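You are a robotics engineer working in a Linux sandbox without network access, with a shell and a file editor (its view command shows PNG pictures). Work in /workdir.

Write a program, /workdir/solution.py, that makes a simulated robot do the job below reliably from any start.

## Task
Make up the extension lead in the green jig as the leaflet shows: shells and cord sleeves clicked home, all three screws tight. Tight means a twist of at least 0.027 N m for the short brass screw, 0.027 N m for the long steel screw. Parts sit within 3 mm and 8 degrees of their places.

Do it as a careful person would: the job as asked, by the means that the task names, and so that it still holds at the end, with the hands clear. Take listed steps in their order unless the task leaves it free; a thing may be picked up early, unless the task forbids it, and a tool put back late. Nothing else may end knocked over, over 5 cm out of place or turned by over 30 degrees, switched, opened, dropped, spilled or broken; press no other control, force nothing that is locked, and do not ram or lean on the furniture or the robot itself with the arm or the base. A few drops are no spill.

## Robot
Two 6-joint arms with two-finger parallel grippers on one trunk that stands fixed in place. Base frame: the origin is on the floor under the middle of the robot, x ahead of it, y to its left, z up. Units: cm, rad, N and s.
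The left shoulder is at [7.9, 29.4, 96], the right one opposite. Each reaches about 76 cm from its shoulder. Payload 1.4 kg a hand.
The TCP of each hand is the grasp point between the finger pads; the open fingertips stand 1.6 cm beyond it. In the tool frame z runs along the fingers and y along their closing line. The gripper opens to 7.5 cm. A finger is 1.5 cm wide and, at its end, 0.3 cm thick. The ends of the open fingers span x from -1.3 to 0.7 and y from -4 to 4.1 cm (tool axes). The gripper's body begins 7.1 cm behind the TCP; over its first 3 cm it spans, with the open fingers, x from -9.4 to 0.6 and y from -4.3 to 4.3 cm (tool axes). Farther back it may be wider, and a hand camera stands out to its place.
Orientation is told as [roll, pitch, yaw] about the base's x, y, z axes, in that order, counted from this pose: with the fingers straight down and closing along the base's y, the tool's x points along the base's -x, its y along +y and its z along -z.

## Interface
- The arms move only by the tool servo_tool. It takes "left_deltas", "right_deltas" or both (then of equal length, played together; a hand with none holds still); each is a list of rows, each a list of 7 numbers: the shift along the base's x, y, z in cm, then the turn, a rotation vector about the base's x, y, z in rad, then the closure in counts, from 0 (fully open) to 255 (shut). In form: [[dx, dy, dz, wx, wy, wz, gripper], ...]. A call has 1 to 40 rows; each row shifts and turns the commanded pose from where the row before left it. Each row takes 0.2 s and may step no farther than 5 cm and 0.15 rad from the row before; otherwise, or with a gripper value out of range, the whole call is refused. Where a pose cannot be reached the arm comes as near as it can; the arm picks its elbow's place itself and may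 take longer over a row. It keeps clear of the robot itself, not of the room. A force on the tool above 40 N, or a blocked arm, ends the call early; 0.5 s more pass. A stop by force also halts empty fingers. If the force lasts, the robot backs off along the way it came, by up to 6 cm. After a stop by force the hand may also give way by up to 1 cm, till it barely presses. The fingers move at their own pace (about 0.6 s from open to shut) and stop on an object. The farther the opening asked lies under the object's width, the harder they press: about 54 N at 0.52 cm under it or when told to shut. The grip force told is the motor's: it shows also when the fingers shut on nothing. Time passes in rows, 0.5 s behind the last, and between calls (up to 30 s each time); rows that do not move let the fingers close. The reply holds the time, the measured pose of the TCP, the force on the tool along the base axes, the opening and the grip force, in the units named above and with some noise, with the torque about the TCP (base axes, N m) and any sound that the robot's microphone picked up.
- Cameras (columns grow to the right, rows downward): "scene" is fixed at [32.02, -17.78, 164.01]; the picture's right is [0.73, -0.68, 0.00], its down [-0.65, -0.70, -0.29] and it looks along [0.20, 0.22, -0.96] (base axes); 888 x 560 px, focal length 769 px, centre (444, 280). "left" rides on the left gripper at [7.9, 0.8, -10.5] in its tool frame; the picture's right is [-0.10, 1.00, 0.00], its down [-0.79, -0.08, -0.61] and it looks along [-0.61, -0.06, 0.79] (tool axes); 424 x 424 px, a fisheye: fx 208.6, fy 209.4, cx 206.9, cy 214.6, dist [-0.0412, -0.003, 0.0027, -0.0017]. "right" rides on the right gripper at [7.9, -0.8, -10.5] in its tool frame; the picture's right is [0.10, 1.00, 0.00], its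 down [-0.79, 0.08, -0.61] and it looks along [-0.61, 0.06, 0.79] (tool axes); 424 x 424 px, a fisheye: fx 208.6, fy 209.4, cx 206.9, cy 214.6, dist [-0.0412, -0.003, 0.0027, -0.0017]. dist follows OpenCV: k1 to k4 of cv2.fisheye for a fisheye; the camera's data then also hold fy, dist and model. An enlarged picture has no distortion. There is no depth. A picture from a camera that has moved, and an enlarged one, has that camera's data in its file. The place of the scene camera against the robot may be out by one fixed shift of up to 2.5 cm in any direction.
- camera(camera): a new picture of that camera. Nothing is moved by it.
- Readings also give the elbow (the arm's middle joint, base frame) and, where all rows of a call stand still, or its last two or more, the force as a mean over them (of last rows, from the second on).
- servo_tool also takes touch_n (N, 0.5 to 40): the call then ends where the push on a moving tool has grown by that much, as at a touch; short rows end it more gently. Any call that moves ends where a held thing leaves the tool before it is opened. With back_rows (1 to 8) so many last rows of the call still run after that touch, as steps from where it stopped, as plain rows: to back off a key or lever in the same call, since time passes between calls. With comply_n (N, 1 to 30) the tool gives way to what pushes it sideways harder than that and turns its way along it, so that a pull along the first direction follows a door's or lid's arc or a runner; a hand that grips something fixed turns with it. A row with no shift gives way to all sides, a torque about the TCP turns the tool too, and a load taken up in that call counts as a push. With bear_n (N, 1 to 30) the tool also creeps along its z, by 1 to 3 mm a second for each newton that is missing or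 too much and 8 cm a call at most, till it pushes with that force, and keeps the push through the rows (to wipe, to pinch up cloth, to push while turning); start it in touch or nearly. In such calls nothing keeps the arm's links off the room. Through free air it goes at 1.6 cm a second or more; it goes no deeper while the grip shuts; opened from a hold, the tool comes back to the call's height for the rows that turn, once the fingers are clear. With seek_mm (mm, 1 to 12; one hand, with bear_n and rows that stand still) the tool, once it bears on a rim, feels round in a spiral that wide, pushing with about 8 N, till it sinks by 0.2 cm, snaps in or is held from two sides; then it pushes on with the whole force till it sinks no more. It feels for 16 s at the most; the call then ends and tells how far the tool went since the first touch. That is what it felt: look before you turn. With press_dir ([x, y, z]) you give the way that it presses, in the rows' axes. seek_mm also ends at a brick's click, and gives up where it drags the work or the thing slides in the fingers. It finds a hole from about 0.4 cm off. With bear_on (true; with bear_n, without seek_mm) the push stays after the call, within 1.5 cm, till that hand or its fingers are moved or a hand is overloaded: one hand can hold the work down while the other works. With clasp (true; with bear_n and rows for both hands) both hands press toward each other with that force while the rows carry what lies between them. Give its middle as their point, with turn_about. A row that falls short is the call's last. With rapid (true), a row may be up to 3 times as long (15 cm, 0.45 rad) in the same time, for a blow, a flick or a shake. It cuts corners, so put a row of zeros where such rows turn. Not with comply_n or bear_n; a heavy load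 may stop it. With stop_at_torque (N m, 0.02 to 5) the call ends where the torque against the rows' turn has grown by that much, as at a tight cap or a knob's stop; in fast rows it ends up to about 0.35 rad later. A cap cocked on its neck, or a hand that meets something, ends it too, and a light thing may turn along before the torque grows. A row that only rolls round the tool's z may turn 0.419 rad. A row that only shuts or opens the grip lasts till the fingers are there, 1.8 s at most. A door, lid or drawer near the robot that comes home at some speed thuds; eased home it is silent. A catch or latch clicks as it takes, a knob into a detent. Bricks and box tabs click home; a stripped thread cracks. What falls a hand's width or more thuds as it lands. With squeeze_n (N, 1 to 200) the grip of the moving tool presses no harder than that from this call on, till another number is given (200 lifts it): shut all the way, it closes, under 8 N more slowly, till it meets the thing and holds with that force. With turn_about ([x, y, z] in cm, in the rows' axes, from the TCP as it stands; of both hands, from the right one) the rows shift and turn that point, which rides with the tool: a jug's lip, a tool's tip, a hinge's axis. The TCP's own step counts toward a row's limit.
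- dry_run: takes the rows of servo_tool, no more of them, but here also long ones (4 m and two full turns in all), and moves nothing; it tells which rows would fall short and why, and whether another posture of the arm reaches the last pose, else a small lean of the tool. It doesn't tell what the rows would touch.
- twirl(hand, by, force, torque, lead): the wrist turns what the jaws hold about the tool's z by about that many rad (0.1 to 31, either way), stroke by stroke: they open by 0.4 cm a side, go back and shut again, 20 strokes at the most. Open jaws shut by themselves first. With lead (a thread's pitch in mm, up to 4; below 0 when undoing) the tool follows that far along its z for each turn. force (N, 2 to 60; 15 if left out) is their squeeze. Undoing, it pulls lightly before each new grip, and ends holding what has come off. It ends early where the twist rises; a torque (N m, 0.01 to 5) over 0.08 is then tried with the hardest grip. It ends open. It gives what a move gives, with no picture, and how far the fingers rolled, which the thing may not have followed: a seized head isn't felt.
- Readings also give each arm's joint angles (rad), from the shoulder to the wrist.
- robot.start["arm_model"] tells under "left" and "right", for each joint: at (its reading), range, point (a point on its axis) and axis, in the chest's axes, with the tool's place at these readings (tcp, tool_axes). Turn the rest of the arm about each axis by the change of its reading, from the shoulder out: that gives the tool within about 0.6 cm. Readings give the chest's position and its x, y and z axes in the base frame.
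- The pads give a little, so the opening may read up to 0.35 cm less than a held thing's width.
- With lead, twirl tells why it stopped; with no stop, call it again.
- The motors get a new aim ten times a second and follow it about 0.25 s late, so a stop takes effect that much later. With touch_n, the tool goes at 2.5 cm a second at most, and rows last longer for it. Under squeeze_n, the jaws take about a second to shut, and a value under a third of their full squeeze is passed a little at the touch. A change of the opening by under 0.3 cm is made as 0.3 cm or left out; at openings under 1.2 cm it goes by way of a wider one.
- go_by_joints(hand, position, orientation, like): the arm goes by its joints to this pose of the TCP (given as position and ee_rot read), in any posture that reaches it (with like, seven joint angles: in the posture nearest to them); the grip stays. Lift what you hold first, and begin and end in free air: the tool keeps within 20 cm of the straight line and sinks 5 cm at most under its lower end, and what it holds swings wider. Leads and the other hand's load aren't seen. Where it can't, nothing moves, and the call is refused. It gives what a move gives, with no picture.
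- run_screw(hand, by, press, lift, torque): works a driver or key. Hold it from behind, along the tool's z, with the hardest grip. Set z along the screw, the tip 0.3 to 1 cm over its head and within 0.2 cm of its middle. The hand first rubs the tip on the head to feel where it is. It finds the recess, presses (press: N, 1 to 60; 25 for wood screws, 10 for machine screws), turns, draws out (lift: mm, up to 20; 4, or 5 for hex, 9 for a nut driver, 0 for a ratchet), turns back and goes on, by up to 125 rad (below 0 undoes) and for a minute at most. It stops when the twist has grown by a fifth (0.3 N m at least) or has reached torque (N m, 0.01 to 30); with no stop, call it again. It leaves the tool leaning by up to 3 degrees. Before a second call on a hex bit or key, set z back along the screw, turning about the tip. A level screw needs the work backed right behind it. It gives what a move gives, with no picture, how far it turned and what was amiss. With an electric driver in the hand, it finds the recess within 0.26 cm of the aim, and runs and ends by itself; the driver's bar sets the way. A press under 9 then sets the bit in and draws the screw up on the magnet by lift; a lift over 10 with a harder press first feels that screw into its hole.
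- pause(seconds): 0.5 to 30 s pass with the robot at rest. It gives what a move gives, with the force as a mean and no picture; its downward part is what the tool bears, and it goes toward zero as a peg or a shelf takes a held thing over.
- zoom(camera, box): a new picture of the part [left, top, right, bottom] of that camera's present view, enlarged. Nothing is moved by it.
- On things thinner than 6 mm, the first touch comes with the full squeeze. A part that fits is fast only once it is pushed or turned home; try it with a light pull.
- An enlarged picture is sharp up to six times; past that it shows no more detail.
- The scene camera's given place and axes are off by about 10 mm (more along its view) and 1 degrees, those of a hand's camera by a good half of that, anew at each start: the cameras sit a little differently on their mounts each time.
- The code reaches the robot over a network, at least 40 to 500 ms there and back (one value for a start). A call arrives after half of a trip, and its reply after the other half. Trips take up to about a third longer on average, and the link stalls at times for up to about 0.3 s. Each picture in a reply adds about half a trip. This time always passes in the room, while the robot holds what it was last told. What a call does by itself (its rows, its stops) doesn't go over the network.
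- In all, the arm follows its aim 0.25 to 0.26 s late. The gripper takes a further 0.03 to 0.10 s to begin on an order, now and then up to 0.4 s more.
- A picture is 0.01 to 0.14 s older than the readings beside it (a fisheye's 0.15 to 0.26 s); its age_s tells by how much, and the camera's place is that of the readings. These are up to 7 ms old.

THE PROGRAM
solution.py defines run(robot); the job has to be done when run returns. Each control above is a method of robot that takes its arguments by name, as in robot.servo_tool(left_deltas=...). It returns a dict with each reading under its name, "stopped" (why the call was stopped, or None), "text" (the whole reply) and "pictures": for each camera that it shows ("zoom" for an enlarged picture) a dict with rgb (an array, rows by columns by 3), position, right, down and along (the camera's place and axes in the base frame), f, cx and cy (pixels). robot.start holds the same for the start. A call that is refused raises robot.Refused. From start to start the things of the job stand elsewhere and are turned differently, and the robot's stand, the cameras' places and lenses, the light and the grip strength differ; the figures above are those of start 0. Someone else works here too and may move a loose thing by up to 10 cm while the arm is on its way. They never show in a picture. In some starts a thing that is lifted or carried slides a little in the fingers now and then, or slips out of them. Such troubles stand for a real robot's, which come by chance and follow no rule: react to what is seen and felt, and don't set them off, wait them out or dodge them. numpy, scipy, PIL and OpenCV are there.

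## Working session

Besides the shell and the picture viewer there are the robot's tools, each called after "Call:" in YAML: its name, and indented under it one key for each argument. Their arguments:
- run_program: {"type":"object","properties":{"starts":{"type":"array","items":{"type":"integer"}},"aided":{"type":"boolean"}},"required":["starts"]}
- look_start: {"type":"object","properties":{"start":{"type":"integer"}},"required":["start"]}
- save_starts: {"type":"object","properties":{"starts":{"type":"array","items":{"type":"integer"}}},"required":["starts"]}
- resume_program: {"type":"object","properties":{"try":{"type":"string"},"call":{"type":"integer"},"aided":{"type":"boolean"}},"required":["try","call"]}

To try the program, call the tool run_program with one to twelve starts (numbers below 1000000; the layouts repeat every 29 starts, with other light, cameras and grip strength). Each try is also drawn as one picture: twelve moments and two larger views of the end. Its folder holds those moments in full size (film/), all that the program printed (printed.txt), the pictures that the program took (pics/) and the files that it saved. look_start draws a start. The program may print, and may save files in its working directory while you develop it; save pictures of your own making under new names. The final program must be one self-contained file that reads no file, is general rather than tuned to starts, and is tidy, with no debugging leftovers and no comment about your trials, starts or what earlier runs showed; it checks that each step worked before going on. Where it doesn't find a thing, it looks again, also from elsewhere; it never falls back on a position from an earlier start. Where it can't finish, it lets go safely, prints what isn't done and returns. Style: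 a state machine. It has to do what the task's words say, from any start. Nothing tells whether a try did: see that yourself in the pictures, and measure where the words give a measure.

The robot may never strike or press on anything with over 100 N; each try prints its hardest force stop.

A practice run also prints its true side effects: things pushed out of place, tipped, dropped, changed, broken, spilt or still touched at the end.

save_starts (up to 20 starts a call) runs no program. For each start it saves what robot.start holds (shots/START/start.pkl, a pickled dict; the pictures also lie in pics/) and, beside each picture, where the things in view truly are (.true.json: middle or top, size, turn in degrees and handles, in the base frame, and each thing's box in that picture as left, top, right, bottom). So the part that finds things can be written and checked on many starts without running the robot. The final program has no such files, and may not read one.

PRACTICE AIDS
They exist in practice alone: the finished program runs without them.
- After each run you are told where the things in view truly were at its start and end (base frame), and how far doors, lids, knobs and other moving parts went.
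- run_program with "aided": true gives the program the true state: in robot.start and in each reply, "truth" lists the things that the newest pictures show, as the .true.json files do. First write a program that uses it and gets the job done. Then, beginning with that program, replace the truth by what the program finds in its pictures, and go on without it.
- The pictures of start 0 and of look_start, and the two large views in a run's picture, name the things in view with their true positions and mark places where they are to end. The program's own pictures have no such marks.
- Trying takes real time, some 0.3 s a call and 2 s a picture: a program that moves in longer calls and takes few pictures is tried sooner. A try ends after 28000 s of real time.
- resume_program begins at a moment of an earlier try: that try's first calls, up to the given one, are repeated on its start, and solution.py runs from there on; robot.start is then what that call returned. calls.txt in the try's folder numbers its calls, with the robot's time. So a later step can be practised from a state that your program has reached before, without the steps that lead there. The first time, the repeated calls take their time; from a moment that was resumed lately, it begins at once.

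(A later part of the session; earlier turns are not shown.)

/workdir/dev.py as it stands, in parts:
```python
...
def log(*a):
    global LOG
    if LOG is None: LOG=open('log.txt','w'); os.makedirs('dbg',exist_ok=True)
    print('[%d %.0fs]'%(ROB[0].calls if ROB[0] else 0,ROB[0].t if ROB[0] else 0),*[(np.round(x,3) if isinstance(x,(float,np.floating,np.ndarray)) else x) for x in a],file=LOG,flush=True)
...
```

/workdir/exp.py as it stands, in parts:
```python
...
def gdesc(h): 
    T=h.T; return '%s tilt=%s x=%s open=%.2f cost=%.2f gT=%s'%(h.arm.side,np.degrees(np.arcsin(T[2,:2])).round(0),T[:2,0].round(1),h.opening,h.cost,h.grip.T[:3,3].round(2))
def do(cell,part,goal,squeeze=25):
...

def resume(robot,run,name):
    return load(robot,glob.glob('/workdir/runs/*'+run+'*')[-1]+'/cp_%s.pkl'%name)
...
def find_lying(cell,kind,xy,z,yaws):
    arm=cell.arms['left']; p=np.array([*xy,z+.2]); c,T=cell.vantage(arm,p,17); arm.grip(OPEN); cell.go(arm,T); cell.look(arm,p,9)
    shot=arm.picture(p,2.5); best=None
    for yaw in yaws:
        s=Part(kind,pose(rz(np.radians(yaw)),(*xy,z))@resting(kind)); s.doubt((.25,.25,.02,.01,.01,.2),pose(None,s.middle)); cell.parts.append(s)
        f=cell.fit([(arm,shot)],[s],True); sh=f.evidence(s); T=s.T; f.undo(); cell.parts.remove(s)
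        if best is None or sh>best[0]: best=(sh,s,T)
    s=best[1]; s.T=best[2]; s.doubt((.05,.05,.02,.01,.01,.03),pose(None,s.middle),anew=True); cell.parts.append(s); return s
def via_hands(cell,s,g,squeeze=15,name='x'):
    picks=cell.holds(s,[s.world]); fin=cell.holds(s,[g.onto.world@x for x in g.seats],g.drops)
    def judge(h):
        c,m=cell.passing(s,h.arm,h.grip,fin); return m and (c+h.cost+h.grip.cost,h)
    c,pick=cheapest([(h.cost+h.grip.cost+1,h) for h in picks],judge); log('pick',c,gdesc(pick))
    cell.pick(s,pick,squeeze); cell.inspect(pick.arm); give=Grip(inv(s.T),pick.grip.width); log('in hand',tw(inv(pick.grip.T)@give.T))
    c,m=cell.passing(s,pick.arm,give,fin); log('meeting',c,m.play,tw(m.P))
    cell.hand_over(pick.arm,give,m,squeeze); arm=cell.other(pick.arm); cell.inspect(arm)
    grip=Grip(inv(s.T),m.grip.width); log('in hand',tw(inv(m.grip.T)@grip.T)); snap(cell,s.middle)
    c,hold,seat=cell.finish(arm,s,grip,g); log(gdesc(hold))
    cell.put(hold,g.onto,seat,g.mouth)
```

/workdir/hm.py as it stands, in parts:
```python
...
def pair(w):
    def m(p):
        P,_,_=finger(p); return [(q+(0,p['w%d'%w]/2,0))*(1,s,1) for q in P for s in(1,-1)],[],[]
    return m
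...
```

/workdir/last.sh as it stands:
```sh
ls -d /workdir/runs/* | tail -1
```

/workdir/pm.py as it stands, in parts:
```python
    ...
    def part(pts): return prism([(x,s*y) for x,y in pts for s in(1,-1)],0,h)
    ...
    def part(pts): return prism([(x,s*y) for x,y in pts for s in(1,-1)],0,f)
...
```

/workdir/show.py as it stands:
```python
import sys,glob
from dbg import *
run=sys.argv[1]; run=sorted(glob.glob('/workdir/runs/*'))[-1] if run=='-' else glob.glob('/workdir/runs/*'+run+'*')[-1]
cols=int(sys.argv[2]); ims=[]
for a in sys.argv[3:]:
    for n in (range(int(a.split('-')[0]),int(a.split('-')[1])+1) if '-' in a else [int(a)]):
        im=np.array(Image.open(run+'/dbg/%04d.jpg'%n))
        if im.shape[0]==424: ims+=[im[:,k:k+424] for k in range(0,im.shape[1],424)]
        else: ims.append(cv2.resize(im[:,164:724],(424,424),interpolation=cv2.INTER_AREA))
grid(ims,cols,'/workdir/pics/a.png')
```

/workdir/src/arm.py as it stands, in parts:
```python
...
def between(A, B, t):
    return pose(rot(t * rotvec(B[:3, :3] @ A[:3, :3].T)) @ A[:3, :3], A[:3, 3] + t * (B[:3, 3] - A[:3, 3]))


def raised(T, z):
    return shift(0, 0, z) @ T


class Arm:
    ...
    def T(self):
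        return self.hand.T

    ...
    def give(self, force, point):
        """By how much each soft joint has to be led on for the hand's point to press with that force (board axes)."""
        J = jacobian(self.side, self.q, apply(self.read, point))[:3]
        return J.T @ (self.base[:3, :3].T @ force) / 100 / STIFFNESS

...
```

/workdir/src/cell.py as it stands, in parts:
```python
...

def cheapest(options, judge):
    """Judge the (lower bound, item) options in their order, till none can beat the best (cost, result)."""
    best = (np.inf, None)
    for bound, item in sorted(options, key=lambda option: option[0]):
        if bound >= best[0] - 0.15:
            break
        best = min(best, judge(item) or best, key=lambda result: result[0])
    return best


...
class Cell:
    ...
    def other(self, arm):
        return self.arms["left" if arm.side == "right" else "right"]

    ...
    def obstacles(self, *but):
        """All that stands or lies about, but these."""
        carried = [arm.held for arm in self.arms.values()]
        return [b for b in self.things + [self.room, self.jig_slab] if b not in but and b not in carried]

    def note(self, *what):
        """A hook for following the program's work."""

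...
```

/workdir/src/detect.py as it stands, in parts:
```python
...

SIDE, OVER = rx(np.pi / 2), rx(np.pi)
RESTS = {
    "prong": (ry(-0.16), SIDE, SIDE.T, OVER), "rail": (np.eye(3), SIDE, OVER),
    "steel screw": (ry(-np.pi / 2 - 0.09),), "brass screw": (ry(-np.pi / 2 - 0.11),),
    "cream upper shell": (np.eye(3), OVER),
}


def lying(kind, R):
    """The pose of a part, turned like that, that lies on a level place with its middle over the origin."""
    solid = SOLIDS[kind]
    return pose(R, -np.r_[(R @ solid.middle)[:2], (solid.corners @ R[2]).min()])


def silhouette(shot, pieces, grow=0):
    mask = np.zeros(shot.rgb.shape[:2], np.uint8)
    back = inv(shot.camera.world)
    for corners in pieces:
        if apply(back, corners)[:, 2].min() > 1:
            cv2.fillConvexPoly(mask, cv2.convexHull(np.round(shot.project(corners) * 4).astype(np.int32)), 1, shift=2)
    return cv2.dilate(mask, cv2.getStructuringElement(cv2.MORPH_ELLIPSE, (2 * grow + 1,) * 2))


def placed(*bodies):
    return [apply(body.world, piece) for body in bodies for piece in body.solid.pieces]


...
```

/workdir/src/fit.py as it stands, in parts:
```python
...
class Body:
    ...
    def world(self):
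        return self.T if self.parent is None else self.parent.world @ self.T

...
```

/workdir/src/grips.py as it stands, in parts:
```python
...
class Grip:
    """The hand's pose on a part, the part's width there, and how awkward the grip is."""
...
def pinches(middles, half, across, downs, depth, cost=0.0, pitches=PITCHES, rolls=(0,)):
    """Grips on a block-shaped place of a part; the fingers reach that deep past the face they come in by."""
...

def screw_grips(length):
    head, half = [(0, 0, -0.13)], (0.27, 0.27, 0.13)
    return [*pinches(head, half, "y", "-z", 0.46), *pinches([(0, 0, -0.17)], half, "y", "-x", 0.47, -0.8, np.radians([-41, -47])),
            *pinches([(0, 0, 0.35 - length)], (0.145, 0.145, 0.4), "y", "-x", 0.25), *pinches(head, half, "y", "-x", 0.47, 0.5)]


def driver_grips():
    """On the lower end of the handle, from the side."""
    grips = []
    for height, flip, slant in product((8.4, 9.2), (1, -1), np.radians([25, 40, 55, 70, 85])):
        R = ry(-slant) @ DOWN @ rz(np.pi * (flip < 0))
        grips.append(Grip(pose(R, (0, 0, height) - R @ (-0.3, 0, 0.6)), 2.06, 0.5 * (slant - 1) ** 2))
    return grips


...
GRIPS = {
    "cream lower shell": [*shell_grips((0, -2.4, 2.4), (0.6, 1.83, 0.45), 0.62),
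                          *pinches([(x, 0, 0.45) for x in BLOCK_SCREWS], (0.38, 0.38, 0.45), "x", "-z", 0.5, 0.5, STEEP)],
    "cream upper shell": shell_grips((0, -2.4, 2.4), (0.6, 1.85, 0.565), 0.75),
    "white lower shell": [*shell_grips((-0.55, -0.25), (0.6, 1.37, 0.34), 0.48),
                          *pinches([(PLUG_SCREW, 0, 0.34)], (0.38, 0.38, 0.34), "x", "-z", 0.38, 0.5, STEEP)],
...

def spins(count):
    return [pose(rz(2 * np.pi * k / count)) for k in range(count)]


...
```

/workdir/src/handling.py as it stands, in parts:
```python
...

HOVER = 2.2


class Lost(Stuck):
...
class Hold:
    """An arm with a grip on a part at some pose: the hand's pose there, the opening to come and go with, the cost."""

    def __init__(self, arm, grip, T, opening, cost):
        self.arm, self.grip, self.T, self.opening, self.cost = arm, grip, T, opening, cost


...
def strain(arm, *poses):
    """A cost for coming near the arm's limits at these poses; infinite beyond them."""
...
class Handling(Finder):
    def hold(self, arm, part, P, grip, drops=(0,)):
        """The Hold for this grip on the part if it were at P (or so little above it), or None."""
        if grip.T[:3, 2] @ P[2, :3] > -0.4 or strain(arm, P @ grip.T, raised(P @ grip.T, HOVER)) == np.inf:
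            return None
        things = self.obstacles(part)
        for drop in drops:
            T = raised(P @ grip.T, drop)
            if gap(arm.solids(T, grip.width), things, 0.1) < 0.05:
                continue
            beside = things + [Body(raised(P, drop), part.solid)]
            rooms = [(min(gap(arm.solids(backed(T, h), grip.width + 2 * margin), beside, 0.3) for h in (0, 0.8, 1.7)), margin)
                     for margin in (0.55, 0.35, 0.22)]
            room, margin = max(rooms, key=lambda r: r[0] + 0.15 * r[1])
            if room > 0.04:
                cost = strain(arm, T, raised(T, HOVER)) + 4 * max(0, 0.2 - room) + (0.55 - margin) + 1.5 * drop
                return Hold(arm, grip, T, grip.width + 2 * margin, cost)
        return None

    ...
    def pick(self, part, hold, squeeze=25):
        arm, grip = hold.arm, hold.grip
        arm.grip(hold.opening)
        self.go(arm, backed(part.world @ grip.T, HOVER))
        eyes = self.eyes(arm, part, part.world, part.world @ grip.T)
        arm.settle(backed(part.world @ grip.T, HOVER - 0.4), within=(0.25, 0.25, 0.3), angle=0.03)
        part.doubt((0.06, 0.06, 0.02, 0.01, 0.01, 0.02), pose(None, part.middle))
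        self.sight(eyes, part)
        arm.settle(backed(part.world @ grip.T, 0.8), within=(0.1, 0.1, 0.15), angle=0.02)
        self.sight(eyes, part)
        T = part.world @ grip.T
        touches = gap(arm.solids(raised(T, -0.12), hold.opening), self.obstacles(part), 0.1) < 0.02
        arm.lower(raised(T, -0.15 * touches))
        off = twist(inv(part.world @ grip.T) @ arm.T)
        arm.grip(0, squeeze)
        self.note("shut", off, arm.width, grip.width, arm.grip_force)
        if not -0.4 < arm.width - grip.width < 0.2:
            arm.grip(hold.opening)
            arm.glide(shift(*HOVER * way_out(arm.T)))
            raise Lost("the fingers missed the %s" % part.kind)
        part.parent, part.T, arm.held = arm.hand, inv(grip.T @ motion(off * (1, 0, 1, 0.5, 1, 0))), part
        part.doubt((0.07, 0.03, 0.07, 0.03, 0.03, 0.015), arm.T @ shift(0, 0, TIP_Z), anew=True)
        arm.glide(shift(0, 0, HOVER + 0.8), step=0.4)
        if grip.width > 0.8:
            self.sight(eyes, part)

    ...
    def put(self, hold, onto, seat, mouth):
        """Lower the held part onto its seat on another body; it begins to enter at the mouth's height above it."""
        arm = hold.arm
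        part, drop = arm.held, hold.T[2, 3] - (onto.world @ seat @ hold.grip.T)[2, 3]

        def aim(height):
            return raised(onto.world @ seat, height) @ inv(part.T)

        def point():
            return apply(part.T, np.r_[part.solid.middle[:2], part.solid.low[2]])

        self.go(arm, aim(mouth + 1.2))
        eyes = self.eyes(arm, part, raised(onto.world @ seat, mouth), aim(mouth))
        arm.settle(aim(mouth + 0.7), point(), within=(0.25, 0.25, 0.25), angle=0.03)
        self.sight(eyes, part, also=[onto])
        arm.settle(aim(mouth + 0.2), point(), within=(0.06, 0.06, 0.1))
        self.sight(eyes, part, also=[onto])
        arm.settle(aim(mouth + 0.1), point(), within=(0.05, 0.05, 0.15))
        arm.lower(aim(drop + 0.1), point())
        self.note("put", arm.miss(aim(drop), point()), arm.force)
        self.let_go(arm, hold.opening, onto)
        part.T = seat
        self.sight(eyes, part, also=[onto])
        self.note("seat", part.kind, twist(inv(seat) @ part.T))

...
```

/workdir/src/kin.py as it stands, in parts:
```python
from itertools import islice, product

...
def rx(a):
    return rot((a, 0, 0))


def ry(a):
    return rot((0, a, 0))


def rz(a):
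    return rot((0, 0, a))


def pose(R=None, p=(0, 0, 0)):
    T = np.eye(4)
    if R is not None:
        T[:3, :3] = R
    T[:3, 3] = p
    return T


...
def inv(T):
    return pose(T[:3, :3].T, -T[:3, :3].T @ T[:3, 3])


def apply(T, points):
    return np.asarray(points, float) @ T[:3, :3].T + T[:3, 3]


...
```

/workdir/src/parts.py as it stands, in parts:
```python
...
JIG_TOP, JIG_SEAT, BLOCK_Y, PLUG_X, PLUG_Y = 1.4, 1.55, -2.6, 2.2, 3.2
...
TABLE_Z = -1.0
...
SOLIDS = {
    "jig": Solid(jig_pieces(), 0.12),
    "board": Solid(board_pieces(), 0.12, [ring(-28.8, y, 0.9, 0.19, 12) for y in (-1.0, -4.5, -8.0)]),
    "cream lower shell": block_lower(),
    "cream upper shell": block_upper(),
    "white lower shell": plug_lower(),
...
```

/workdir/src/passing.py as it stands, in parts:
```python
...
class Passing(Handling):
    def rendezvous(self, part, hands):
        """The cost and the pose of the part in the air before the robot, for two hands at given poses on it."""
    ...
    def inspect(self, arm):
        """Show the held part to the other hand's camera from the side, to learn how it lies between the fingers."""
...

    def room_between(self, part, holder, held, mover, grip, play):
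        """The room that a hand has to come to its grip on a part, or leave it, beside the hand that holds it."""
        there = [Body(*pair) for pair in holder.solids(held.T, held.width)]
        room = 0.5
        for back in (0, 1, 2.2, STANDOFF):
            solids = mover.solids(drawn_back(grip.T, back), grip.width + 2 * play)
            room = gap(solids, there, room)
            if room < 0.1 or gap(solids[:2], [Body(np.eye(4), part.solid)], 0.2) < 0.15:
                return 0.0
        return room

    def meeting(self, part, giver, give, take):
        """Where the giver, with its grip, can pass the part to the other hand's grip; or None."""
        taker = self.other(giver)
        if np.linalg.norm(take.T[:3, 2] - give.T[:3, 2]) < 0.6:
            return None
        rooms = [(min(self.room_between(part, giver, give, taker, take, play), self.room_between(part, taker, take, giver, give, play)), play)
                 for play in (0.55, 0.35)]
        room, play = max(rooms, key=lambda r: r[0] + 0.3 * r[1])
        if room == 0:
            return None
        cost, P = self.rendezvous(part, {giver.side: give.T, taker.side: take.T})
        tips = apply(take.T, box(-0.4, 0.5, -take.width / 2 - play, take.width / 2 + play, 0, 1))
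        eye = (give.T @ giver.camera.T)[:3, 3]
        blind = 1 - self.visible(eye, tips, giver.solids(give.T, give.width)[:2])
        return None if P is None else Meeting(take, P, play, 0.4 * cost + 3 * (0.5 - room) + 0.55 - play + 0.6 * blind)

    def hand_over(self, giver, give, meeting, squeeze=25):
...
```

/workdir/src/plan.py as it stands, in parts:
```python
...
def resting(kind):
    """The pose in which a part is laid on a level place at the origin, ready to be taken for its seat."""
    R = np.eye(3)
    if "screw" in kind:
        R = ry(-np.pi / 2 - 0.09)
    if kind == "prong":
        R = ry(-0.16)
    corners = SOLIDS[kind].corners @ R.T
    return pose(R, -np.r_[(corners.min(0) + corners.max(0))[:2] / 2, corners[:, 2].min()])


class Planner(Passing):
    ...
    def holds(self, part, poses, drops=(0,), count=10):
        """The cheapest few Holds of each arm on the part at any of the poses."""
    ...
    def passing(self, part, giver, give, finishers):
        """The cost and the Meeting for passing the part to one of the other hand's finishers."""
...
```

Call:
resume_program:
  try: "027_start0"
  call: 266

```text
start 0: the program crashed; ended at 550 s after 28 calls; force stops 0; side effects: el screw1 is still touched; picture: runs/034_start0/film.png
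truly, at the start (base frame, cm): brass prong middle [51.5, 6.3, 73.3], turned 98.0 degrees; brass contact rail middle [49.3, 27.2, 72.2], turned 156.0 degrees; brass prong middle [46.6, 7.3, 73.3], turned 139.0 degrees; brass contact rail middle [48.4, 12.8, 73.5], turned 2.0 degrees; white lower shell middle [60.8, 4.5, 74.0], turned -90.0 degrees; cream lower shell middle [61.0, 13.5, 74.0], turned -90.0 degrees; white upper shell middle [54.6, 4.5, 74.0], turned -90.0 degrees; cream upper shell middle [54.3, 13.5, 73.6], turned -90.0 degrees; white cord sleeve middle [57.0, -21.1, 74.0], turned -90.0 degrees; black cord sleeve middle [51.2, -21.6, 74.0], turned -90.0 degrees; long steel screw middle [55.1, 21.5, 73.2], turned 63.0 degrees; long steel screw middle [42.3, 21.3, 72.2], turned 157.0 degrees; yellow flat screwdriver middle [60.1, 21.8, 79.7], turned -90.0 degrees; green jig middle [53.8, -7.0, 74.4], turned -90.0 degrees; lead work board middle [53.8, -10.0, 74.6], turned -90.0 degrees; short grey cord middle [53.8, -34.6, 73.3]
truly, at the end (base frame, cm): brass prong middle [51.5, 6.3, 73.3], turned 98.0 degrees; brass contact rail middle [49.3, 27.2, 72.2], turned 156.0 degrees; brass prong middle [46.6, 7.3, 73.3], turned 139.0 degrees; brass contact rail middle [48.4, 12.8, 73.5], turned 2.0 degrees; white lower shell middle [57.0, -9.2, 74.8], turned -90.0 degrees; cream lower shell middle [51.2, -7.0, 74.9], turned -90.0 degrees; white upper shell middle [57.0, -9.2, 75.5], turned -90.0 degrees; cream upper shell middle [51.2, -7.0, 75.9], turned -90.0 degrees; white cord sleeve middle [57.0, -21.1, 74.0], turned -90.0 degrees; black cord sleeve middle [51.2, -21.6, 74.0], turned -90.0 degrees; long steel screw middle [47.7, 1.7, 78.5],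 turned 89.0 degrees; green jig middle [53.8, -7.0, 74.4], turned -90.0 degrees; lead work board middle [53.8, -10.0, 74.6], turned -90.0 degrees; yellow flat screwdriver middle [60.1, 21.8, 79.7], turned -90.0 degrees; orange tester screwdriver middle [68.0, 25.1, 72.6], turned -12.0 degrees; white plug middle [74.7, 15.0, 73.7], turned 85.0 degrees
Traceback (most recent call last):
  File "solution.py", line 8, in run
    via_hands(cell,s,g)
    ~~~~~~~~~^^^^^^^^^^
  File "/workdir/exp.py", line 54, in via_hands
    c,m=cell.passing(s,pick.arm,give,fin); log('meeting',c,m.play,tw(m.P))
                                                           ^^^^^^
AttributeError: 'NoneType' object has no attribute 'play'
```

```bash
cd /workdir; cut -c1-190 $(./last.sh)/log.txt
```

```text
[269 492s] look #1 l 0.68 u2=16  | h:0.18,0.07,0.04,-0.1,-0.3,0.1
[270 492s] look #2 l 0.59 u2=3 steel_screw:0.33/378(6) | s:-0.01,-0.02,-0.08,-2.8,-0.2,0.2 h:-0.01,0.01,0.02,-0.0,0.0,-0.0
[270 492s] look #3 l 0.56 u2=2 steel_screw:0.26/366(1) | s:0.00,0.04,0.06,2.2,-0.1,-0.2 h:-0.01,0.01,0.02,-0.0,-0.0,-0.0
[270 492s] pick 2.011 left tilt=[17. -0.] x=[-0.8  0.5] open=1.39 cost=0.09 gT=[ 1.55  0.   -1.37]
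[273 512s] spotter inf
[277 516s] look #4 l 0.43 u2=13 steel_screw:0.34/396(7) | s:0.01,0.03,0.02,1.9,0.5,-0.3 h:-0.08,-0.01,0.13,0.0,-0.1,0.2
[281 521s] look #5 l 0.45 u2=12 steel_screw:0.38/416(10) | s:0.01,-0.01,-0.00,0.8,0.4,-0.2 h:-0.12,0.06,0.00,-0.1,-0.0,0.3
[287 530s] shut [-0.005 -0.063  0.165  0.007 -0.004 -0.   ] 0.17 0.29 17.6
[292 545s] look #6 r 0.73 u2=26 jig:0.84/172(25) steel_screw:0.57/137(11) f:0.93/239(37) f:0.84/554(55) | s:0.02,0.02,-0.17,-0.3,9.2,0.1 h:-0.15,0.20,0.06,0.3,-0.3,-0.1 h:-0.06,0.14,0.02,-0.
[294 549s] look #7 r 0.64 u2=23 jig:0.83/177(25) steel_screw:0.45/216(10) f:0.84/184(26) f:0.76/514(45) | s:-0.01,0.00,-0.01,-0.2,-0.1,0.6 h:0.12,0.32,0.14,0.9,-0.8,-0.4 h:-0.02,0.00,0.01,-0
[294 549s] in hand [-0.37  0.02 -0.09  0.92  8.86 -0.35]
```

```bash
cd /workdir; python3 show.py - 4 4-7
```

```text
(no output)
```

View /workdir/pics/a.png

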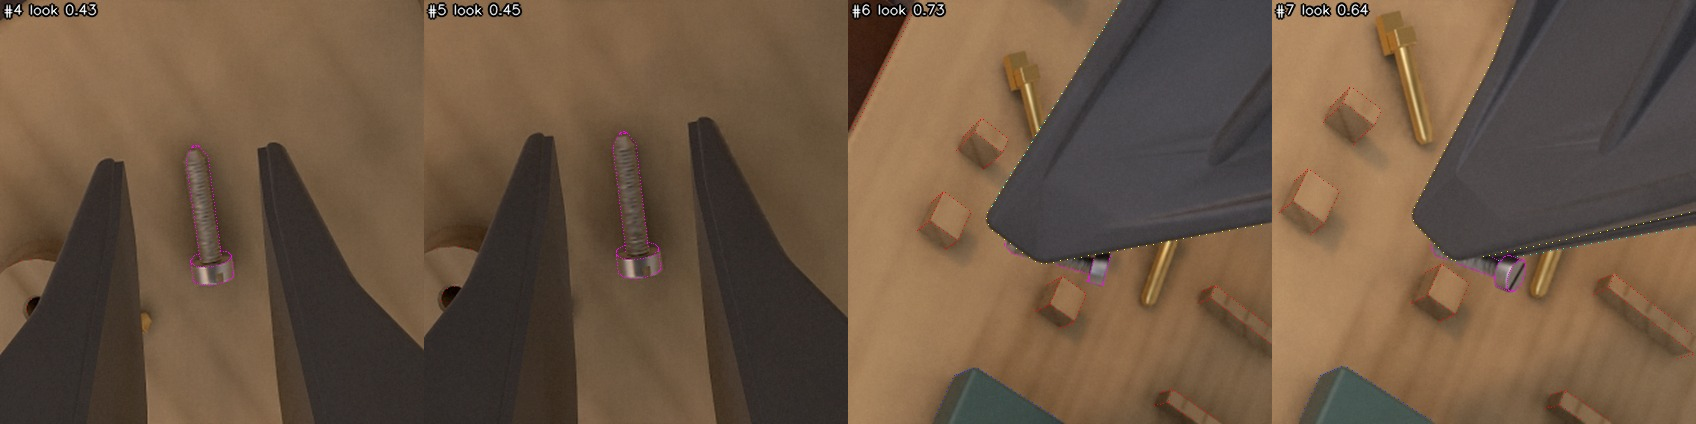

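```bash
cd /workdir; sed -i 's/ry(-np.pi \/ 2 - 0.09)/ry(0.085 - np.pi \/ 2)/; s/ry(-np.pi \/ 2 - 0.11)/ry(0.115 - np.pi \/ 2)/' src/plan.py src/detect.py
python3 - <<'E'
s=open('/workdir/src/grips.py').read()
a=s.index("def screw_grips"); b=s.index("def driver_grips")
s=s[:a]+'''def screw_grips(length):
    head, half, wide = [(0, 0, -0.13)], (0.27, 0.27, 0.13), np.radians([0, -12, 12, -24, 24, -36, 34, -48])
    return [*pinches(head, half, "y", "-z", 0.42, 0, wide), *pinches([(0, 0, -0.17)], half, "y", "-x", 0.46, 0, np.radians([-36, -42])),
            *pinches([(0, 0, 0.35 - length)], (0.145, 0.145, 0.4), "y", "-x", 0.26), *pinches(head, half, "y", "-x", 0.46, 0.5)]


'''+s[b:]
open('/workdir/src/grips.py','w').write(s)
s=open('/workdir/src/passing.py').read()
s=s.replace("        room = 0.5\n","        room = 0.8\n").replace("3 * (0.5 - room)","2 * (0.8 - room)")
open('/workdir/src/passing.py','w').write(s)
s=open('/workdir/exp.py').read()
s=s.replace("fin=cell.holds(s,[g.onto.world@x for x in g.seats],g.drops)","fin=cell.holds(s,[g.onto.world@x for x in g.seats],g.drops,30)")
open('/workdir/exp.py','w').write(s)
E
python3 mock.py 15000 2>&1 | cut -c1-200 | tail -20
```

```text
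[270 7s] pick 2.818 left tilt=[7. 0.] x=[-0.9  0.5] open=1.39 cost=0.67 gT=[ 1.54  0.   -1.37]
[273 22s] spotter inf
[282 33s] shut [-0.024 -0.003  0.176 -0.    -0.    -0.   ] 0.19 0.29 20.0
[289 53s] in hand [-0.02 -0.    0.18 -0.01 -0.01  0.  ]
[289 53s] meeting 2.158 0.55 [  -5.31   -7.39    9.76  -48.71   19.02 -136.72]
[306 80s] taken [ 0.001 -0.015 -0.038  0.001  0.    -0.   ] 0.47 0.54 20.0
[315 104s] in hand [ 0.   -0.   -0.04  0.02  0.02  0.  ]
[315 104s] right tilt=[12. -1.] x=[-1.  0.] open=1.64 cost=0.10 gT=[-0.2   0.    1.28]
[317 115s] spotter 2.033
[329 131s] put (array([-0.003,  0.017, -0.077]), array([0., 0., 0.])) [0. 0. 0.]
[333 135s] seat steel screw [0. 0. 0. 0. 0. 0.]
[336 145s] steel screw [  0.9    0.     1.81   0.     0.   180.  ] [0.106 0.106 0.15  0.04  0.04  0.04 ]
[338 151s] steel screw [  0.9    0.     1.81   0.     0.   180.  ] [0.106 0.106 0.15  0.04  0.04  0.04 ]
[338 151s] CHECKPOINT screw
```

Call:
resume_program:
  try: "027_start0"
  call: 266

```text
start 0: the program crashed; ended at 561 s after 34 calls; force stops 0; side effects: el screw1 is still touched; picture: runs/035_start0/film.png
truly, at the start (base frame, cm): brass prong middle [51.5, 6.3, 73.3], turned 98.0 degrees; brass contact rail middle [49.3, 27.2, 72.2], turned 156.0 degrees; brass prong middle [46.6, 7.3, 73.3], turned 139.0 degrees; brass contact rail middle [48.4, 12.8, 73.5], turned 2.0 degrees; white lower shell middle [60.8, 4.5, 74.0], turned -90.0 degrees; cream lower shell middle [61.0, 13.5, 74.0], turned -90.0 degrees; white upper shell middle [54.6, 4.5, 74.0], turned -90.0 degrees; cream upper shell middle [54.3, 13.5, 73.6], turned -90.0 degrees; white cord sleeve middle [57.0, -21.1, 74.0], turned -90.0 degrees; black cord sleeve middle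 [51.2, -21.6, 74.0], turned -90.0 degrees; long steel screw middle [55.1, 21.5, 73.2], turned 63.0 degrees; long steel screw middle [42.3, 21.3, 72.2], turned 157.0 degrees; yellow flat screwdriver middle [60.1, 21.8, 79.7], turned -90.0 degrees; green jig middle [53.8, -7.0, 74.4], turned -90.0 degrees; lead work board middle [53.8, -10.0, 74.6], turned -90.0 degrees; short grey cord middle [53.8, -34.6, 73.3]
truly, at the end (base frame, cm): brass prong middle [51.5, 6.3, 73.3], turned 98.0 degrees; brass contact rail middle [49.3, 27.2, 72.2], turned 156.0 degrees; brass prong middle [46.6, 7.3, 73.3], turned 139.0 degrees; brass contact rail middle [48.4, 12.8, 73.5], turned 2.0 degrees; white lower shell middle [57.0, -9.2, 74.8], turned -90.0 degrees; cream lower shell middle [51.2, -7.0, 74.9], turned -90.0 degrees; white upper shell middle [57.0, -9.2, 75.5], turned -90.0 degrees; cream upper shell middle [51.2, -7.0, 75.9], turned -90.0 degrees; white cord sleeve middle [57.0, -21.1, 74.0], turned -90.0 degrees; black cord sleeve middle [51.2, -21.6, 74.0], turned -90.0 degrees; long steel screw middle [48.1, 1.7, 79.3], turned 52.0 degrees; green jig middle [53.8, -7.0, 74.4], turned -90.0 degrees; lead work board middle [53.8, -10.0, 74.6], turned -90.0 degrees; yellow flat screwdriver middle [60.1, 21.8, 79.7], turned -90.0 degrees; orange tester screwdriver middle [68.0, 25.1, 72.6], turned -12.0 degrees; white plug middle [74.7, 15.0, 73.7], turned 85.0 degrees
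Traceback (most recent call last):
  File "solution.py", line 8, in run
    via_hands(cell,s,g)
    ~~~~~~~~~^^^^^^^^^^
  File "/workdir/exp.py", line 54, in via_hands
    c,m=cell.passing(s,pick.arm,give,fin); log('meeting',c,m.play,tw(m.P))
                                                           ^^^^^^
AttributeError: 'NoneType' object has no attribute 'play'
```

```bash
cd /workdir; cut -c1-170 $(./last.sh)/log.txt
```

```text
[269 492s] look #1 l 0.68 u2=16  | h:0.18,0.07,0.04,-0.1,-0.3,0.1
[270 492s] look #2 l 0.58 u2=3 steel_screw:0.32/370(5) | s:0.01,-0.03,-0.03,-1.5,0.2,-0.1 h:-0.01,0.01,0.02,-0.0,-0.0,-0.0
[270 492s] look #3 l 0.54 u2=2 steel_screw:0.24/360(-1) | s:-0.01,0.13,0.10,-5.8,0.0,-0.5 h:-0.01,0.01,0.02,-0.0,0.0,-0.0
[270 492s] pick 2.813 left tilt=[ 7. -0.] x=[-0.9  0.5] open=1.39 cost=0.66 gT=[ 1.54  0.   -1.37]
[273 515s] spotter inf
[277 520s] look #4 l 0.58 u2=3 steel_screw:0.55/392(23) | s:0.01,-0.02,0.01,2.9,-0.1,0.4 h:-0.07,0.05,-0.02,-0.1,-0.1,0.1
[280 523s] look #5 l 0.63 u2=1 steel_screw:0.57/413(25) | s:0.01,0.00,-0.00,0.1,-0.2,0.4 h:-0.01,0.02,-0.01,-0.0,-0.0,0.1
[293 540s] shut [ 0.023  0.007  0.062  0.001  0.002 -0.003] 0.17 0.29 18.6
[298 556s] look #6 r 0.71 u2=16 jig:0.85/202(29) steel_screw:0.58/153(13) f:0.88/240(34) f:0.86/559(57) | s:0.09,0.02,-0.04,-0.8,4.6,0.4 h:-0.09,0.16,0.06,0.1,-0.2,0.6 h:
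[300 561s] look #7 r 0.65 u2=23 jig:0.84/164(24) steel_screw:0.51/204(13) f:0.93/188(31) f:0.77/517(46) | s:-0.01,-0.02,-0.01,0.1,0.6,0.8 h:0.09,0.42,0.09,0.8,-0.8,-0.4 h
[300 561s] in hand [-0.14  0.02 -0.01  1.23  5.27 -0.42]
```

```bash
cd /workdir; python3 - <<'E'
s=open('src/parts.py').read()
s+='''SIDE, OVER = rx(np.pi / 2), rx(np.pi)
RESTS = {
    "prong": (ry(-0.16), SIDE, SIDE.T, OVER), "rail": (np.eye(3), SIDE, OVER), "cream upper shell": (np.eye(3), OVER),
    "steel screw": (ry(0.085 - np.pi / 2),), "brass screw": (ry(0.115 - np.pi / 2),),
}


def rests(kind):
    """The turns in which a part can lie on a level place."""
    return RESTS.get(kind, (np.eye(3),))


def lying(kind, R):
    """The pose of a part, turned like that, that lies on a level place with its middle over the origin."""
    solid = SOLIDS[kind]
    return pose(R, -np.r_[(R @ solid.middle)[:2], (solid.corners @ R[2]).min()])


def spins(count):
    return [pose(rz(2 * np.pi * k / count)) for k in range(count)]


def likenesses(kind):
    """The turns that leave a part as it was."""
    return spins(2 if kind == "rail" else 8 if "screw" in kind and kind != "screwdriver" else 1)
'''
open('src/parts.py','w').write(s)
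s=open('src/grips.py').read(); s=s[:s.index("\n\ndef spins")]+"\n"; open('src/grips.py','w').write(s.rstrip()+"\n")
s=open('src/detect.py').read(); a=s.index("SIDE, OVER"); b=s.index("def silhouette"); open('src/detect.py','w').write(s[:a]+"\n"+s[b:])
s=open('src/passing.py').read()
s=s.replace("def meeting(self, part, giver, give, take):","def meeting(self, part, giver, give, take, need=0.12):")
s=s.replace("def room_between(self, part, holder, held, mover, grip, play):","def room_between(self, part, holder, held, mover, grip, play, need):")
s=s.replace("if room < 0.1 or gap","if room < need or gap")
a=s.index("        rooms = [(min(self.room_between"); b=s.index("        cost, P = self.rendezvous(part, {giver.side")
s=s[:a]+'''        rooms = []
        for play in (0.55, 0.35):
            room = self.room_between(part, giver, give, taker, take, play, need)
            rooms.append((room and min(room, self.room_between(part, taker, take, giver, give, play, need)), play))
        room, play = max(rooms, key=lambda r: r[0] + 0.3 * r[1] * (r[0] > 0))
        if room == 0:
            return None
'''+s[b:]
open('src/passing.py','w').write(s)
E
cat > src/plan.py <<'E'
from passing import *

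# ---------------------------------------------------------------- choosing grips and ways

MAP_CORNER, MAP_CELL = np.array([-60.0, -22.0]), 0.2
PASS_COST, STAGE_COST = 0.8, 1.6


class Goal:
    """Where a kind of part belongs on another body.

    It begins to enter at the mouth's height above its seat, and may be let go by up to the drop above it.
    """

    def __init__(self, kind, onto, seats, mouth, drop):
        self.kind, self.onto, self.seats, self.mouth = kind, onto, seats, mouth
        self.drops = np.arange(0, drop + 0.01, 0.1)


def reach(arm, P, grip):
    """What a grip on a part at P costs at the least."""
    return np.inf if grip.T[:3, 2] @ P[2, :3] > -0.4 else strain(arm, P @ grip.T, raised(P @ grip.T, HOVER))


class Planner(Passing):
    def heights(self, *but):
        """A function that tells the height of the highest known thing at each point."""
        grid = np.full((220, 500), TABLE_Z, np.float32)
        pieces = [apply(b.world, piece) for b in self.obstacles(self.room, *but) for piece in b.solid.pieces]
        for corners in sorted(pieces, key=lambda c: c[:, 2].max()):
            outline = cv2.convexHull(np.round((corners[:, :2] - MAP_CORNER) / MAP_CELL).astype(np.int32))
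            cv2.fillConvexPoly(grid, outline, float(corners[:, 2].max()))

        def height(points):
            cells = np.clip(np.round((np.asarray(points)[..., :2] - MAP_CORNER) / MAP_CELL).astype(int), 0, (499, 219))
            return grid[cells[..., 1], cells[..., 0]]
        return height

    def stages(self, part, R):
        """Poses, each with a cost, in which the part could lie, resting like that, free and level on the board or the jig."""
        height, rest = self.heights(part), lying(part.kind, R)
        half = apply(rest, part.solid.corners).max(0)[:2]
        grid = np.array(list(product(*(np.linspace(-1, 1, int(4 * h) + 8) for h in half), [0])))
        spots = np.array(list(product(np.arange(-29, 4.1, 0.5), np.arange(-9, 6.1, 0.5), [0])))
        spots[:, 2] = height(spots)
        spots = spots[(np.abs(spots[:, 2]) < 0.1) | (np.abs(spots[:, 2] - JIG_SEAT) < 0.1)]

        def levels(size, yaw):
            return height(spots[:, None] + (grid * np.r_[size, 0]) @ rz(yaw).T) - spots[:, 2:]

        poses = []
        for yaw in np.radians(np.arange(0, 180, 30)):
            around = [levels(half + margin, yaw) for margin in (0.3, 0.7, 1.1, 1.5)]
            room = sum((level.max(1) < 0.05) * (0.5 + 0.5 * (level.min(1) > -0.05)) for level in around)
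            room *= np.abs(levels(np.maximum(0.7 * half, np.minimum(half + 0.6, 1.2)), yaw)).max(1) < 0.05
            cost, taken = 0.3 * (4 - room) + 0.2 * (spots[:, 2] < 1), []
            for k in np.argsort(cost)[:np.count_nonzero(room)]:
                if room[k] and len(taken) < 5 and all(np.linalg.norm(spots[k] - spot) > 6 for spot in taken):
                    taken.append(spots[k])
                    poses += [(cost[k], pose(rz(yaw + turn), spots[k]) @ rest) for turn in (0, np.pi)]
        return poses


class Route:
    """Finds the cheapest way for a part to its goal: with one grip, from hand to hand, or by laying it down between."""

    def __init__(self, cell, part, goal):
        self.cell, self.part, self.goal = cell, part, goal
        self.pairs = list(product(cell.arms.values(), GRIPS[part.kind]))
        self.finish, self.passing, self.least, self.stages = map(cache, (self.finish, self.passing, self.least, self.stages))

    def least(self, arm, grip):
        return min(reach(arm, self.goal.onto.world @ seat, grip) for seat in self.goal.seats)

    def bound(self, arm, grip):
        return min(self.least(arm, grip), PASS_COST + 0.5)

    def finish(self, arm, grip):
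        """The cost, and the Hold and the seat, for seating the part with this grip."""
        def judge(seat):
            hold = self.cell.hold(arm, self.part, self.goal.onto.world @ seat, grip, self.goal.drops)
            return hold and (hold.cost, (hold, seat))

        return cheapest([(reach(arm, self.goal.onto.world @ seat, grip), seat) for seat in self.goal.seats], judge)

    def passing(self, giver, give, need=0.4):
        """The cost and the Meeting for passing the part to a grip with which the other hand can seat it."""
        taker = self.cell.other(giver)

        def judge(item):
            grip, S = item
            cost = PASS_COST + grip.cost + self.finish(taker, grip)[0]
            meeting = cost < np.inf and self.cell.meeting(self.part, giver, give, Grip(S @ grip.T, grip.width), need)
            return meeting and (cost + meeting.cost, meeting)

        options = [(PASS_COST + 0.5 + grip.cost + self.least(taker, grip) + 0.5 * abs((S @ grip.T)[:3, 2] @ give.T[:3, 2]), (grip, S))
                   for grip, S in product(GRIPS[self.part.kind], likenesses(self.part.kind))]
        return cheapest(options, judge)

    def onward(self, arm, grip):
        cost = self.finish(arm, grip)[0]
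        return cost if cost < PASS_COST + 1 else min(cost, self.passing(arm, grip)[0])

    def taking(self, P):
        """The cost and the Hold for taking the part at P, so that it need not be laid down again."""
        def judge(pair):
            hold = self.cell.hold(pair[0], self.part, P, pair[1], PICK_DROPS)
            return hold and (hold.cost + pair[1].cost + self.onward(*pair), hold)

        options = [(grip.cost + reach(arm, P, grip), (arm, grip)) for arm, grip in self.pairs]
        return cheapest([(cost + self.bound(*pair), pair) for cost, pair in options if cost < np.inf], judge)

    def stages(self, k):
        """Places where the part could lie in its k-th way, each with a lower bound of what it costs from there."""
        found = []
        for cost, P in self.cell.stages(self.part, rests(self.part.kind)[k]):
            ahead = [grip.cost + reach(arm, P, grip) + self.bound(arm, grip) for arm, grip in self.pairs if grip.cost < 1]
            found.append((cost, min(ahead), P))
        return found

    def laying(self, arm, grip, limit=np.inf):
        """The cost, and the Hold and the part's pose, for laying it down from this grip where it can be taken better."""
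        def judge(item):
            cost, P, S = item
            hold = self.cell.hold(arm, self.part, P @ S, grip, np.arange(0, 0.7, 0.1))
            return hold and (STAGE_COST + cost + hold.cost + self.taking(P)[0], (hold, P @ S))

        options = []
        for k, R in enumerate(rests(self.part.kind)):
            S = min(likenesses(self.part.kind), key=lambda S: (R @ S[:3, :3] @ grip.T[:3, 2])[2])
            if (R @ S[:3, :3] @ grip.T[:3, 2])[2] < -0.5:
                options += [(STAGE_COST + cost + ahead + reach(arm, P @ S, grip), (cost, P, S)) for cost, ahead, P in self.stages(k)]
        return cheapest(options, judge, limit)

    def first_hold(self):
        """The Hold with which to take the part where it lies, or None."""
        P = self.part.world
        cost, best = self.taking(P)
        if cost > STAGE_COST + 0.8:
            for arm in self.cell.arms.values():
                options = sorted(((grip.cost + reach(arm, P, grip), grip) for grip in GRIPS[self.part.kind]), key=lambda o: o[0])
                holds = filter(None, (self.cell.hold(arm, self.part, P, grip, PICK_DROPS) for bound, grip in options if bound < np.inf))
                for hold in islice(holds, 3):
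                    own = hold.cost + hold.grip.cost
                    cost, best = min((cost, best), (own + self.laying(arm, hold.grip, cost - own)[0], hold), key=lambda o: o[0])
        self.cell.note("route", self.part.kind, cost)
        return best

    def next_step(self, arm, grip):
        """What to do with the part in this grip: ("seat", (Hold, seat)), ("pass", Meeting), ("lay", (Hold, pose)) or None."""
        steps = [("seat", *self.finish(arm, grip))]
        if steps[0][1] > PASS_COST + 1.5:
            steps.append(("pass", *self.passing(arm, grip, 0.15)))
            steps.append(("lay", *self.laying(arm, grip, min(step[1] for step in steps) - 0.7)))
        name, cost, how = min(steps, key=lambda step: step[1])
        self.cell.note("step", name, cost)
        return (name, how) if cost < np.inf else None
E
python3 - <<'E'
s=open('/workdir/src/kin.py').read(); s=s.replace("from itertools import","from functools import cache\nfrom itertools import"); open('/workdir/src/kin.py','w').write(s)
s=open('/workdir/src/cell.py').read()
s=s.replace('''def cheapest(options, judge):
    """Judge the (lower bound, item) options in their order, till none can beat the best (cost, result)."""
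    best = (np.inf, None)
    for bound, item in sorted(options, key=lambda option: option[0]):
        if bound >= best[0] - 0.15:''','''def cheapest(options, judge, limit=np.inf):
    """Judge the (lower bound, item) options in their order, till none can beat the best (cost, result) or the limit."""
    best = (np.inf, None)
    for bound, item in sorted(options, key=lambda option: option[0]):
        if bound >= min(best[0], limit) - 0.15:''')
open('/workdir/src/cell.py','w').write(s)
s=open('/workdir/src/handling.py').read()
s=s.replace("HOVER = 2.2\n","HOVER = 2.2\nPICK_DROPS = (0, 0.04, 0.08)\n")
s=s.replace("def __init__(self, arm, grip, T, opening, cost):\n        self.arm, self.grip, self.T, self.opening, self.cost = arm, grip, T, opening, cost","def __init__(self, arm, grip, T, drop, opening, cost):\n        self.arm, self.grip, self.T, self.drop, self.opening, self.cost = arm, grip, T, drop, opening, cost")
s=s.replace('"""An arm with a grip on a part at some pose: the hand\'s pose there, the opening to come and go with, the cost."""','"""An arm with a grip on a part: the hand\'s pose, how far it stays too high, the opening to come and go with, the cost."""')
s=s.replace("return Hold(arm, grip, T, grip.width","return Hold(arm, grip, T, drop, grip.width")
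s=s.replace("part, drop = arm.held, hold.T[2, 3] - (onto.world @ seat @ hold.grip.T)[2, 3]","part, drop = arm.held, hold.drop")
s=s.replace("        T = part.world @ grip.T\n        touches","        T = raised(part.world @ grip.T, hold.drop)\n        touches")
open('/workdir/src/handling.py','w').write(s)
s=open('/workdir/exp.py').read()
a=s.index("def do("); b=s.index("def resume")
s=s[:a]+'''def do(cell,part,goal,squeeze=15):
    for k in range(8):
        arm=next((a for a in cell.arms.values() if a.held is part),None); t=time.time()
        if arm is None:
            route=Route(cell,part,goal); hold=route.first_hold(); log('plan %.1fs'%(time.time()-t),gdesc(hold),hold.grip.width)
            cell.pick(part,hold,squeeze); arm,want=hold.arm,hold.grip
        else:
            name,how=route.next_step(arm,grip); log('step %.1fs'%(time.time()-t))
            if name=='seat': log(gdesc(how[0])); cell.put(how[0],goal.onto,how[1],goal.mouth); return
            if name=='lay': log(gdesc(how[0]),tw(how[1])); cell.put(how[0],cell.board,how[1],0.6); continue
            cell.hand_over(arm,grip,how,squeeze); arm,want=cell.other(arm),how.grip
        if want.width<.8: cell.inspect(arm)
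        grip=Grip(inv(part.T),want.width); log('in hand',tw(inv(want.T)@grip.T))
'''+s[b:]
s=s[:s.index("def via_hands")]
s=s.replace("resting(kind)","lying(kind,rests(kind)[0])")
open('/workdir/exp.py','w').write(s)
E
sed -i 's/via_hands(cell,s,g)/do(cell,s,g)/' solution.py; python3 mock.py 15000 2>&1 | cut -c1-200 | tail -20
```

```text
[301 72s] seat steel screw [0. 0. 0. 0. 0. 0.]
[301 72s] route steel screw 2.201
[301 72s] plan 4.9s left tilt=[-7.  0.] x=[ 0.9 -0.5] open=1.39 cost=0.57 gT=[ 1.56  0.   -1.47] 0.29
[303 82s] spotter 1.708
[315 99s] shut [0.019 0.001 0.183 0.001 0.    0.   ] 0.19 0.29 20.0
[323 121s] in hand [ 0.02  0.    0.18  0.02  0.   -0.  ]
[323 121s] step pass 1.521
[323 121s] step 0.8s
[340 150s] taken [-0.001 -0.016 -0.032  0.     0.    -0.   ] 0.47 0.54 20.0
[349 175s] in hand [-0.   -0.   -0.03  0.01  0.01  0.  ]
[349 175s] step seat 0.098
[349 175s] step 0.1s
[349 175s] right tilt=[12. -1.] x=[-1.  0.] open=1.64 cost=0.10 gT=[-0.2   0.    1.27]
[351 186s] spotter 2.033
[363 202s] put (array([-0.001,  0.016, -0.083]), array([-0.,  0.,  0.])) [0. 0. 0.]
[367 206s] seat steel screw [0. 0. 0. 0. 0. 0.]
[370 216s] steel screw [  0.9    0.     1.81   0.     0.   180.  ] [0.106 0.106 0.15  0.04  0.04  0.04 ]
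[372 222s] steel screw [  0.9    0.     1.81   0.     0.   180.  ] [0.106 0.106 0.15  0.04  0.04  0.04 ]
[372 222s] CHECKPOINT screw
```

Call:
resume_program:
  try: "027_start0"
  call: 266

```text
start 0: the program crashed; ended at 625 s after 59 calls; force stops 0; side effects: none; picture: runs/036_start0/film.png
truly, at the start (base frame, cm): brass prong middle [51.5, 6.3, 73.3], turned 98.0 degrees; brass contact rail middle [49.3, 27.2, 72.2], turned 156.0 degrees; brass prong middle [46.6, 7.3, 73.3], turned 139.0 degrees; brass contact rail middle [48.4, 12.8, 73.5], turned 2.0 degrees; white lower shell middle [60.8, 4.5, 74.0], turned -90.0 degrees; cream lower shell middle [61.0, 13.5, 74.0], turned -90.0 degrees; white upper shell middle [54.6, 4.5, 74.0], turned -90.0 degrees; cream upper shell middle [54.3, 13.5, 73.6], turned -90.0 degrees; white cord sleeve middle [57.0, -21.1, 74.0], turned -90.0 degrees; black cord sleeve middle [51.2, -21.6, 74.0], turned -90.0 degrees; long steel screw middle [55.1, 21.5, 73.2], turned 63.0 degrees; long steel screw middle [42.3, 21.3, 72.2], turned 157.0 degrees; yellow flat screwdriver middle [60.1, 21.8, 79.7], turned -90.0 degrees; green jig middle [53.8, -7.0, 74.4], turned -90.0 degrees; lead work board middle [53.8, -10.0, 74.6], turned -90.0 degrees; short grey cord middle [53.8, -34.6, 73.3]
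truly, at the end (base frame, cm): brass contact rail middle [49.3, 27.2, 72.2], turned 156.0 degrees; brass prong middle [46.6, 7.3, 73.3], turned 139.0 degrees; brass contact rail middle [48.5, 12.3, 73.2], turned 11.0 degrees; white lower shell middle [57.0, -9.2, 74.8], turned -90.0 degrees; cream lower shell middle [51.2, -7.0, 74.9], turned -90.0 degrees; white upper shell middle [57.0, -9.2, 75.5], turned -90.0 degrees; cream upper shell middle [51.2, -7.0, 75.9], turned -90.0 degrees; white cord sleeve middle [57.0, -21.1, 74.0], turned -90.0 degrees; black cord sleeve middle [51.2, -21.6, 74.0], turned -90.0 degrees; long steel screw middle [46.0, 13.9, 73.2], turned 139.0 degrees; yellow flat screwdriver middle [60.1, 21.8, 79.7], turned -90.0 degrees; green jig middle [53.8, -7.0, 74.4], turned -90.0 degrees; orange tester screwdriver middle [68.0, 25.1, 72.6], turned -12.0 degrees; lead work board middle [53.8, -10.0, 74.6], turned -90.0 degrees; white plug middle [72.2, 22.9, 74.0], turned 161.0 degrees; white plug middle [72.8, 19.1, 73.3], turned -151.0 degrees
Traceback (most recent call last):
  File "solution.py", line 8, in run
    do(cell,s,g)
    ~~^^^^^^^^^^
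  File "/workdir/exp.py", line 22, in do
    if name=='lay': log(gdesc(how[0]),tw(how[1])); cell.put(how[0],cell.board,how[1],0.6); continue
                                                   ~~~~~~~~^^^^^^^^^^^^^^^^^^^^^^^^^^^^^^
  File "/workdir/src/handling.py", line 141, in put
    self.sight(eyes, part, also=[onto])
    ~~~~~~~~~~^^^^^^^^^^^^^^^^^^^^^^^^^
  File "/workdir/src/handling.py", line 79, in sight
    raise Lost("the %s is not where it was" % part.kind)
handling.Lost: the steel screw is not where it was
```

```bash
cd /workdir; cut -c1-150 $(./last.sh)/log.txt | tail -n +4
```

```text
[270 492s] route steel screw 5.146
[270 492s] plan 29.9s left tilt=[19. -0.] x=[-0.8  0.5] open=1.39 cost=0.61 gT=[ 1.53  0.   -1.22] 0.29
[273 539s] spotter inf
[277 543s] look #4 l 0.50 u2=10 steel_screw:0.44/394(14) | s:-0.01,0.01,0.02,3.3,0.1,0.1 h:-0.12,0.03,0.07,-0.0,-0.1,0.3
[280 546s] look #5 l 0.59 u2=1 steel_screw:0.55/414(23) | s:-0.00,-0.01,-0.00,0.2,0.1,0.2 h:0.00,0.00,0.02,0.0,0.0,0.1
[291 561s] shut [-0.035  0.046 -0.04  -0.     0.005 -0.002] 0.17 0.29 18.2
[296 576s] look #6 r 0.74 u2=19 jig:0.83/154(22) steel_screw:0.58/173(14) f:0.90/240(36) f:0.86/547(56) | s:-0.03,0.01,-0.05,-0.5,0.2,0.3 h:-0.17,0.24
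[298 580s] look #7 r 0.66 u2=23 jig:0.84/111(18) steel_screw:0.52/247(15) f:0.83/195(27) f:0.79/510(48) | s:-0.02,-0.02,-0.01,-0.1,0.1,1.2 h:0.10,0.45
[298 580s] in hand [-0.07  0.02 -0.11  1.59  0.57  0.11]
[298 580s] step lay 4.428
[298 580s] step 4.4s
[298 580s] left tilt=[20. -2.] x=[-0.8  0.5] open=1.39 cost=0.42 gT=[ 1.6  -0.02 -1.11] [-19.72  -7.45   0.29 105.18 -28.18 114.52]
[300 597s] spotter inf
[302 599s] look #8 l 0.46 u2=7 board:0.48/258(13) steel_screw:0.31/47(1) | s:-0.00,-0.02,-0.01,-0.3,0.0,0.4 h:-0.10,0.11,-0.03,-0.2,-0.1,0.1
[311 609s] look #9 l 0.64 u2=11 board:0.72/171(20) steel_screw:0.34/43(1) | s:-0.00,-0.00,-0.00,-0.1,0.0,0.1 h:0.15,0.05,-0.01,-0.0,0.1,0.2
[322 621s] put (array([-0.064,  0.16 , -0.114]), array([ 0.004,  0.001, -0.001])) [0.316 0.395 2.599]
[325 625s] look #10 l 0.31 u2=25 board:0.66/188(19) steel_screw:0.14/398(-9) | s:0.07,0.46,0.02,-5.4,-0.6,0.3 h:-0.03,0.09,0.02,-0.2,-0.1,-0.1
[325 625s] look #11 l 0.44 u2=9 board:0.66/188(19) steel_screw:0.28/251(2) | s:-0.10,0.85,0.02,-8.7,-0.1,-0.1 h:-0.03,0.09,0.02,-0.2,-0.1,-0.1
```

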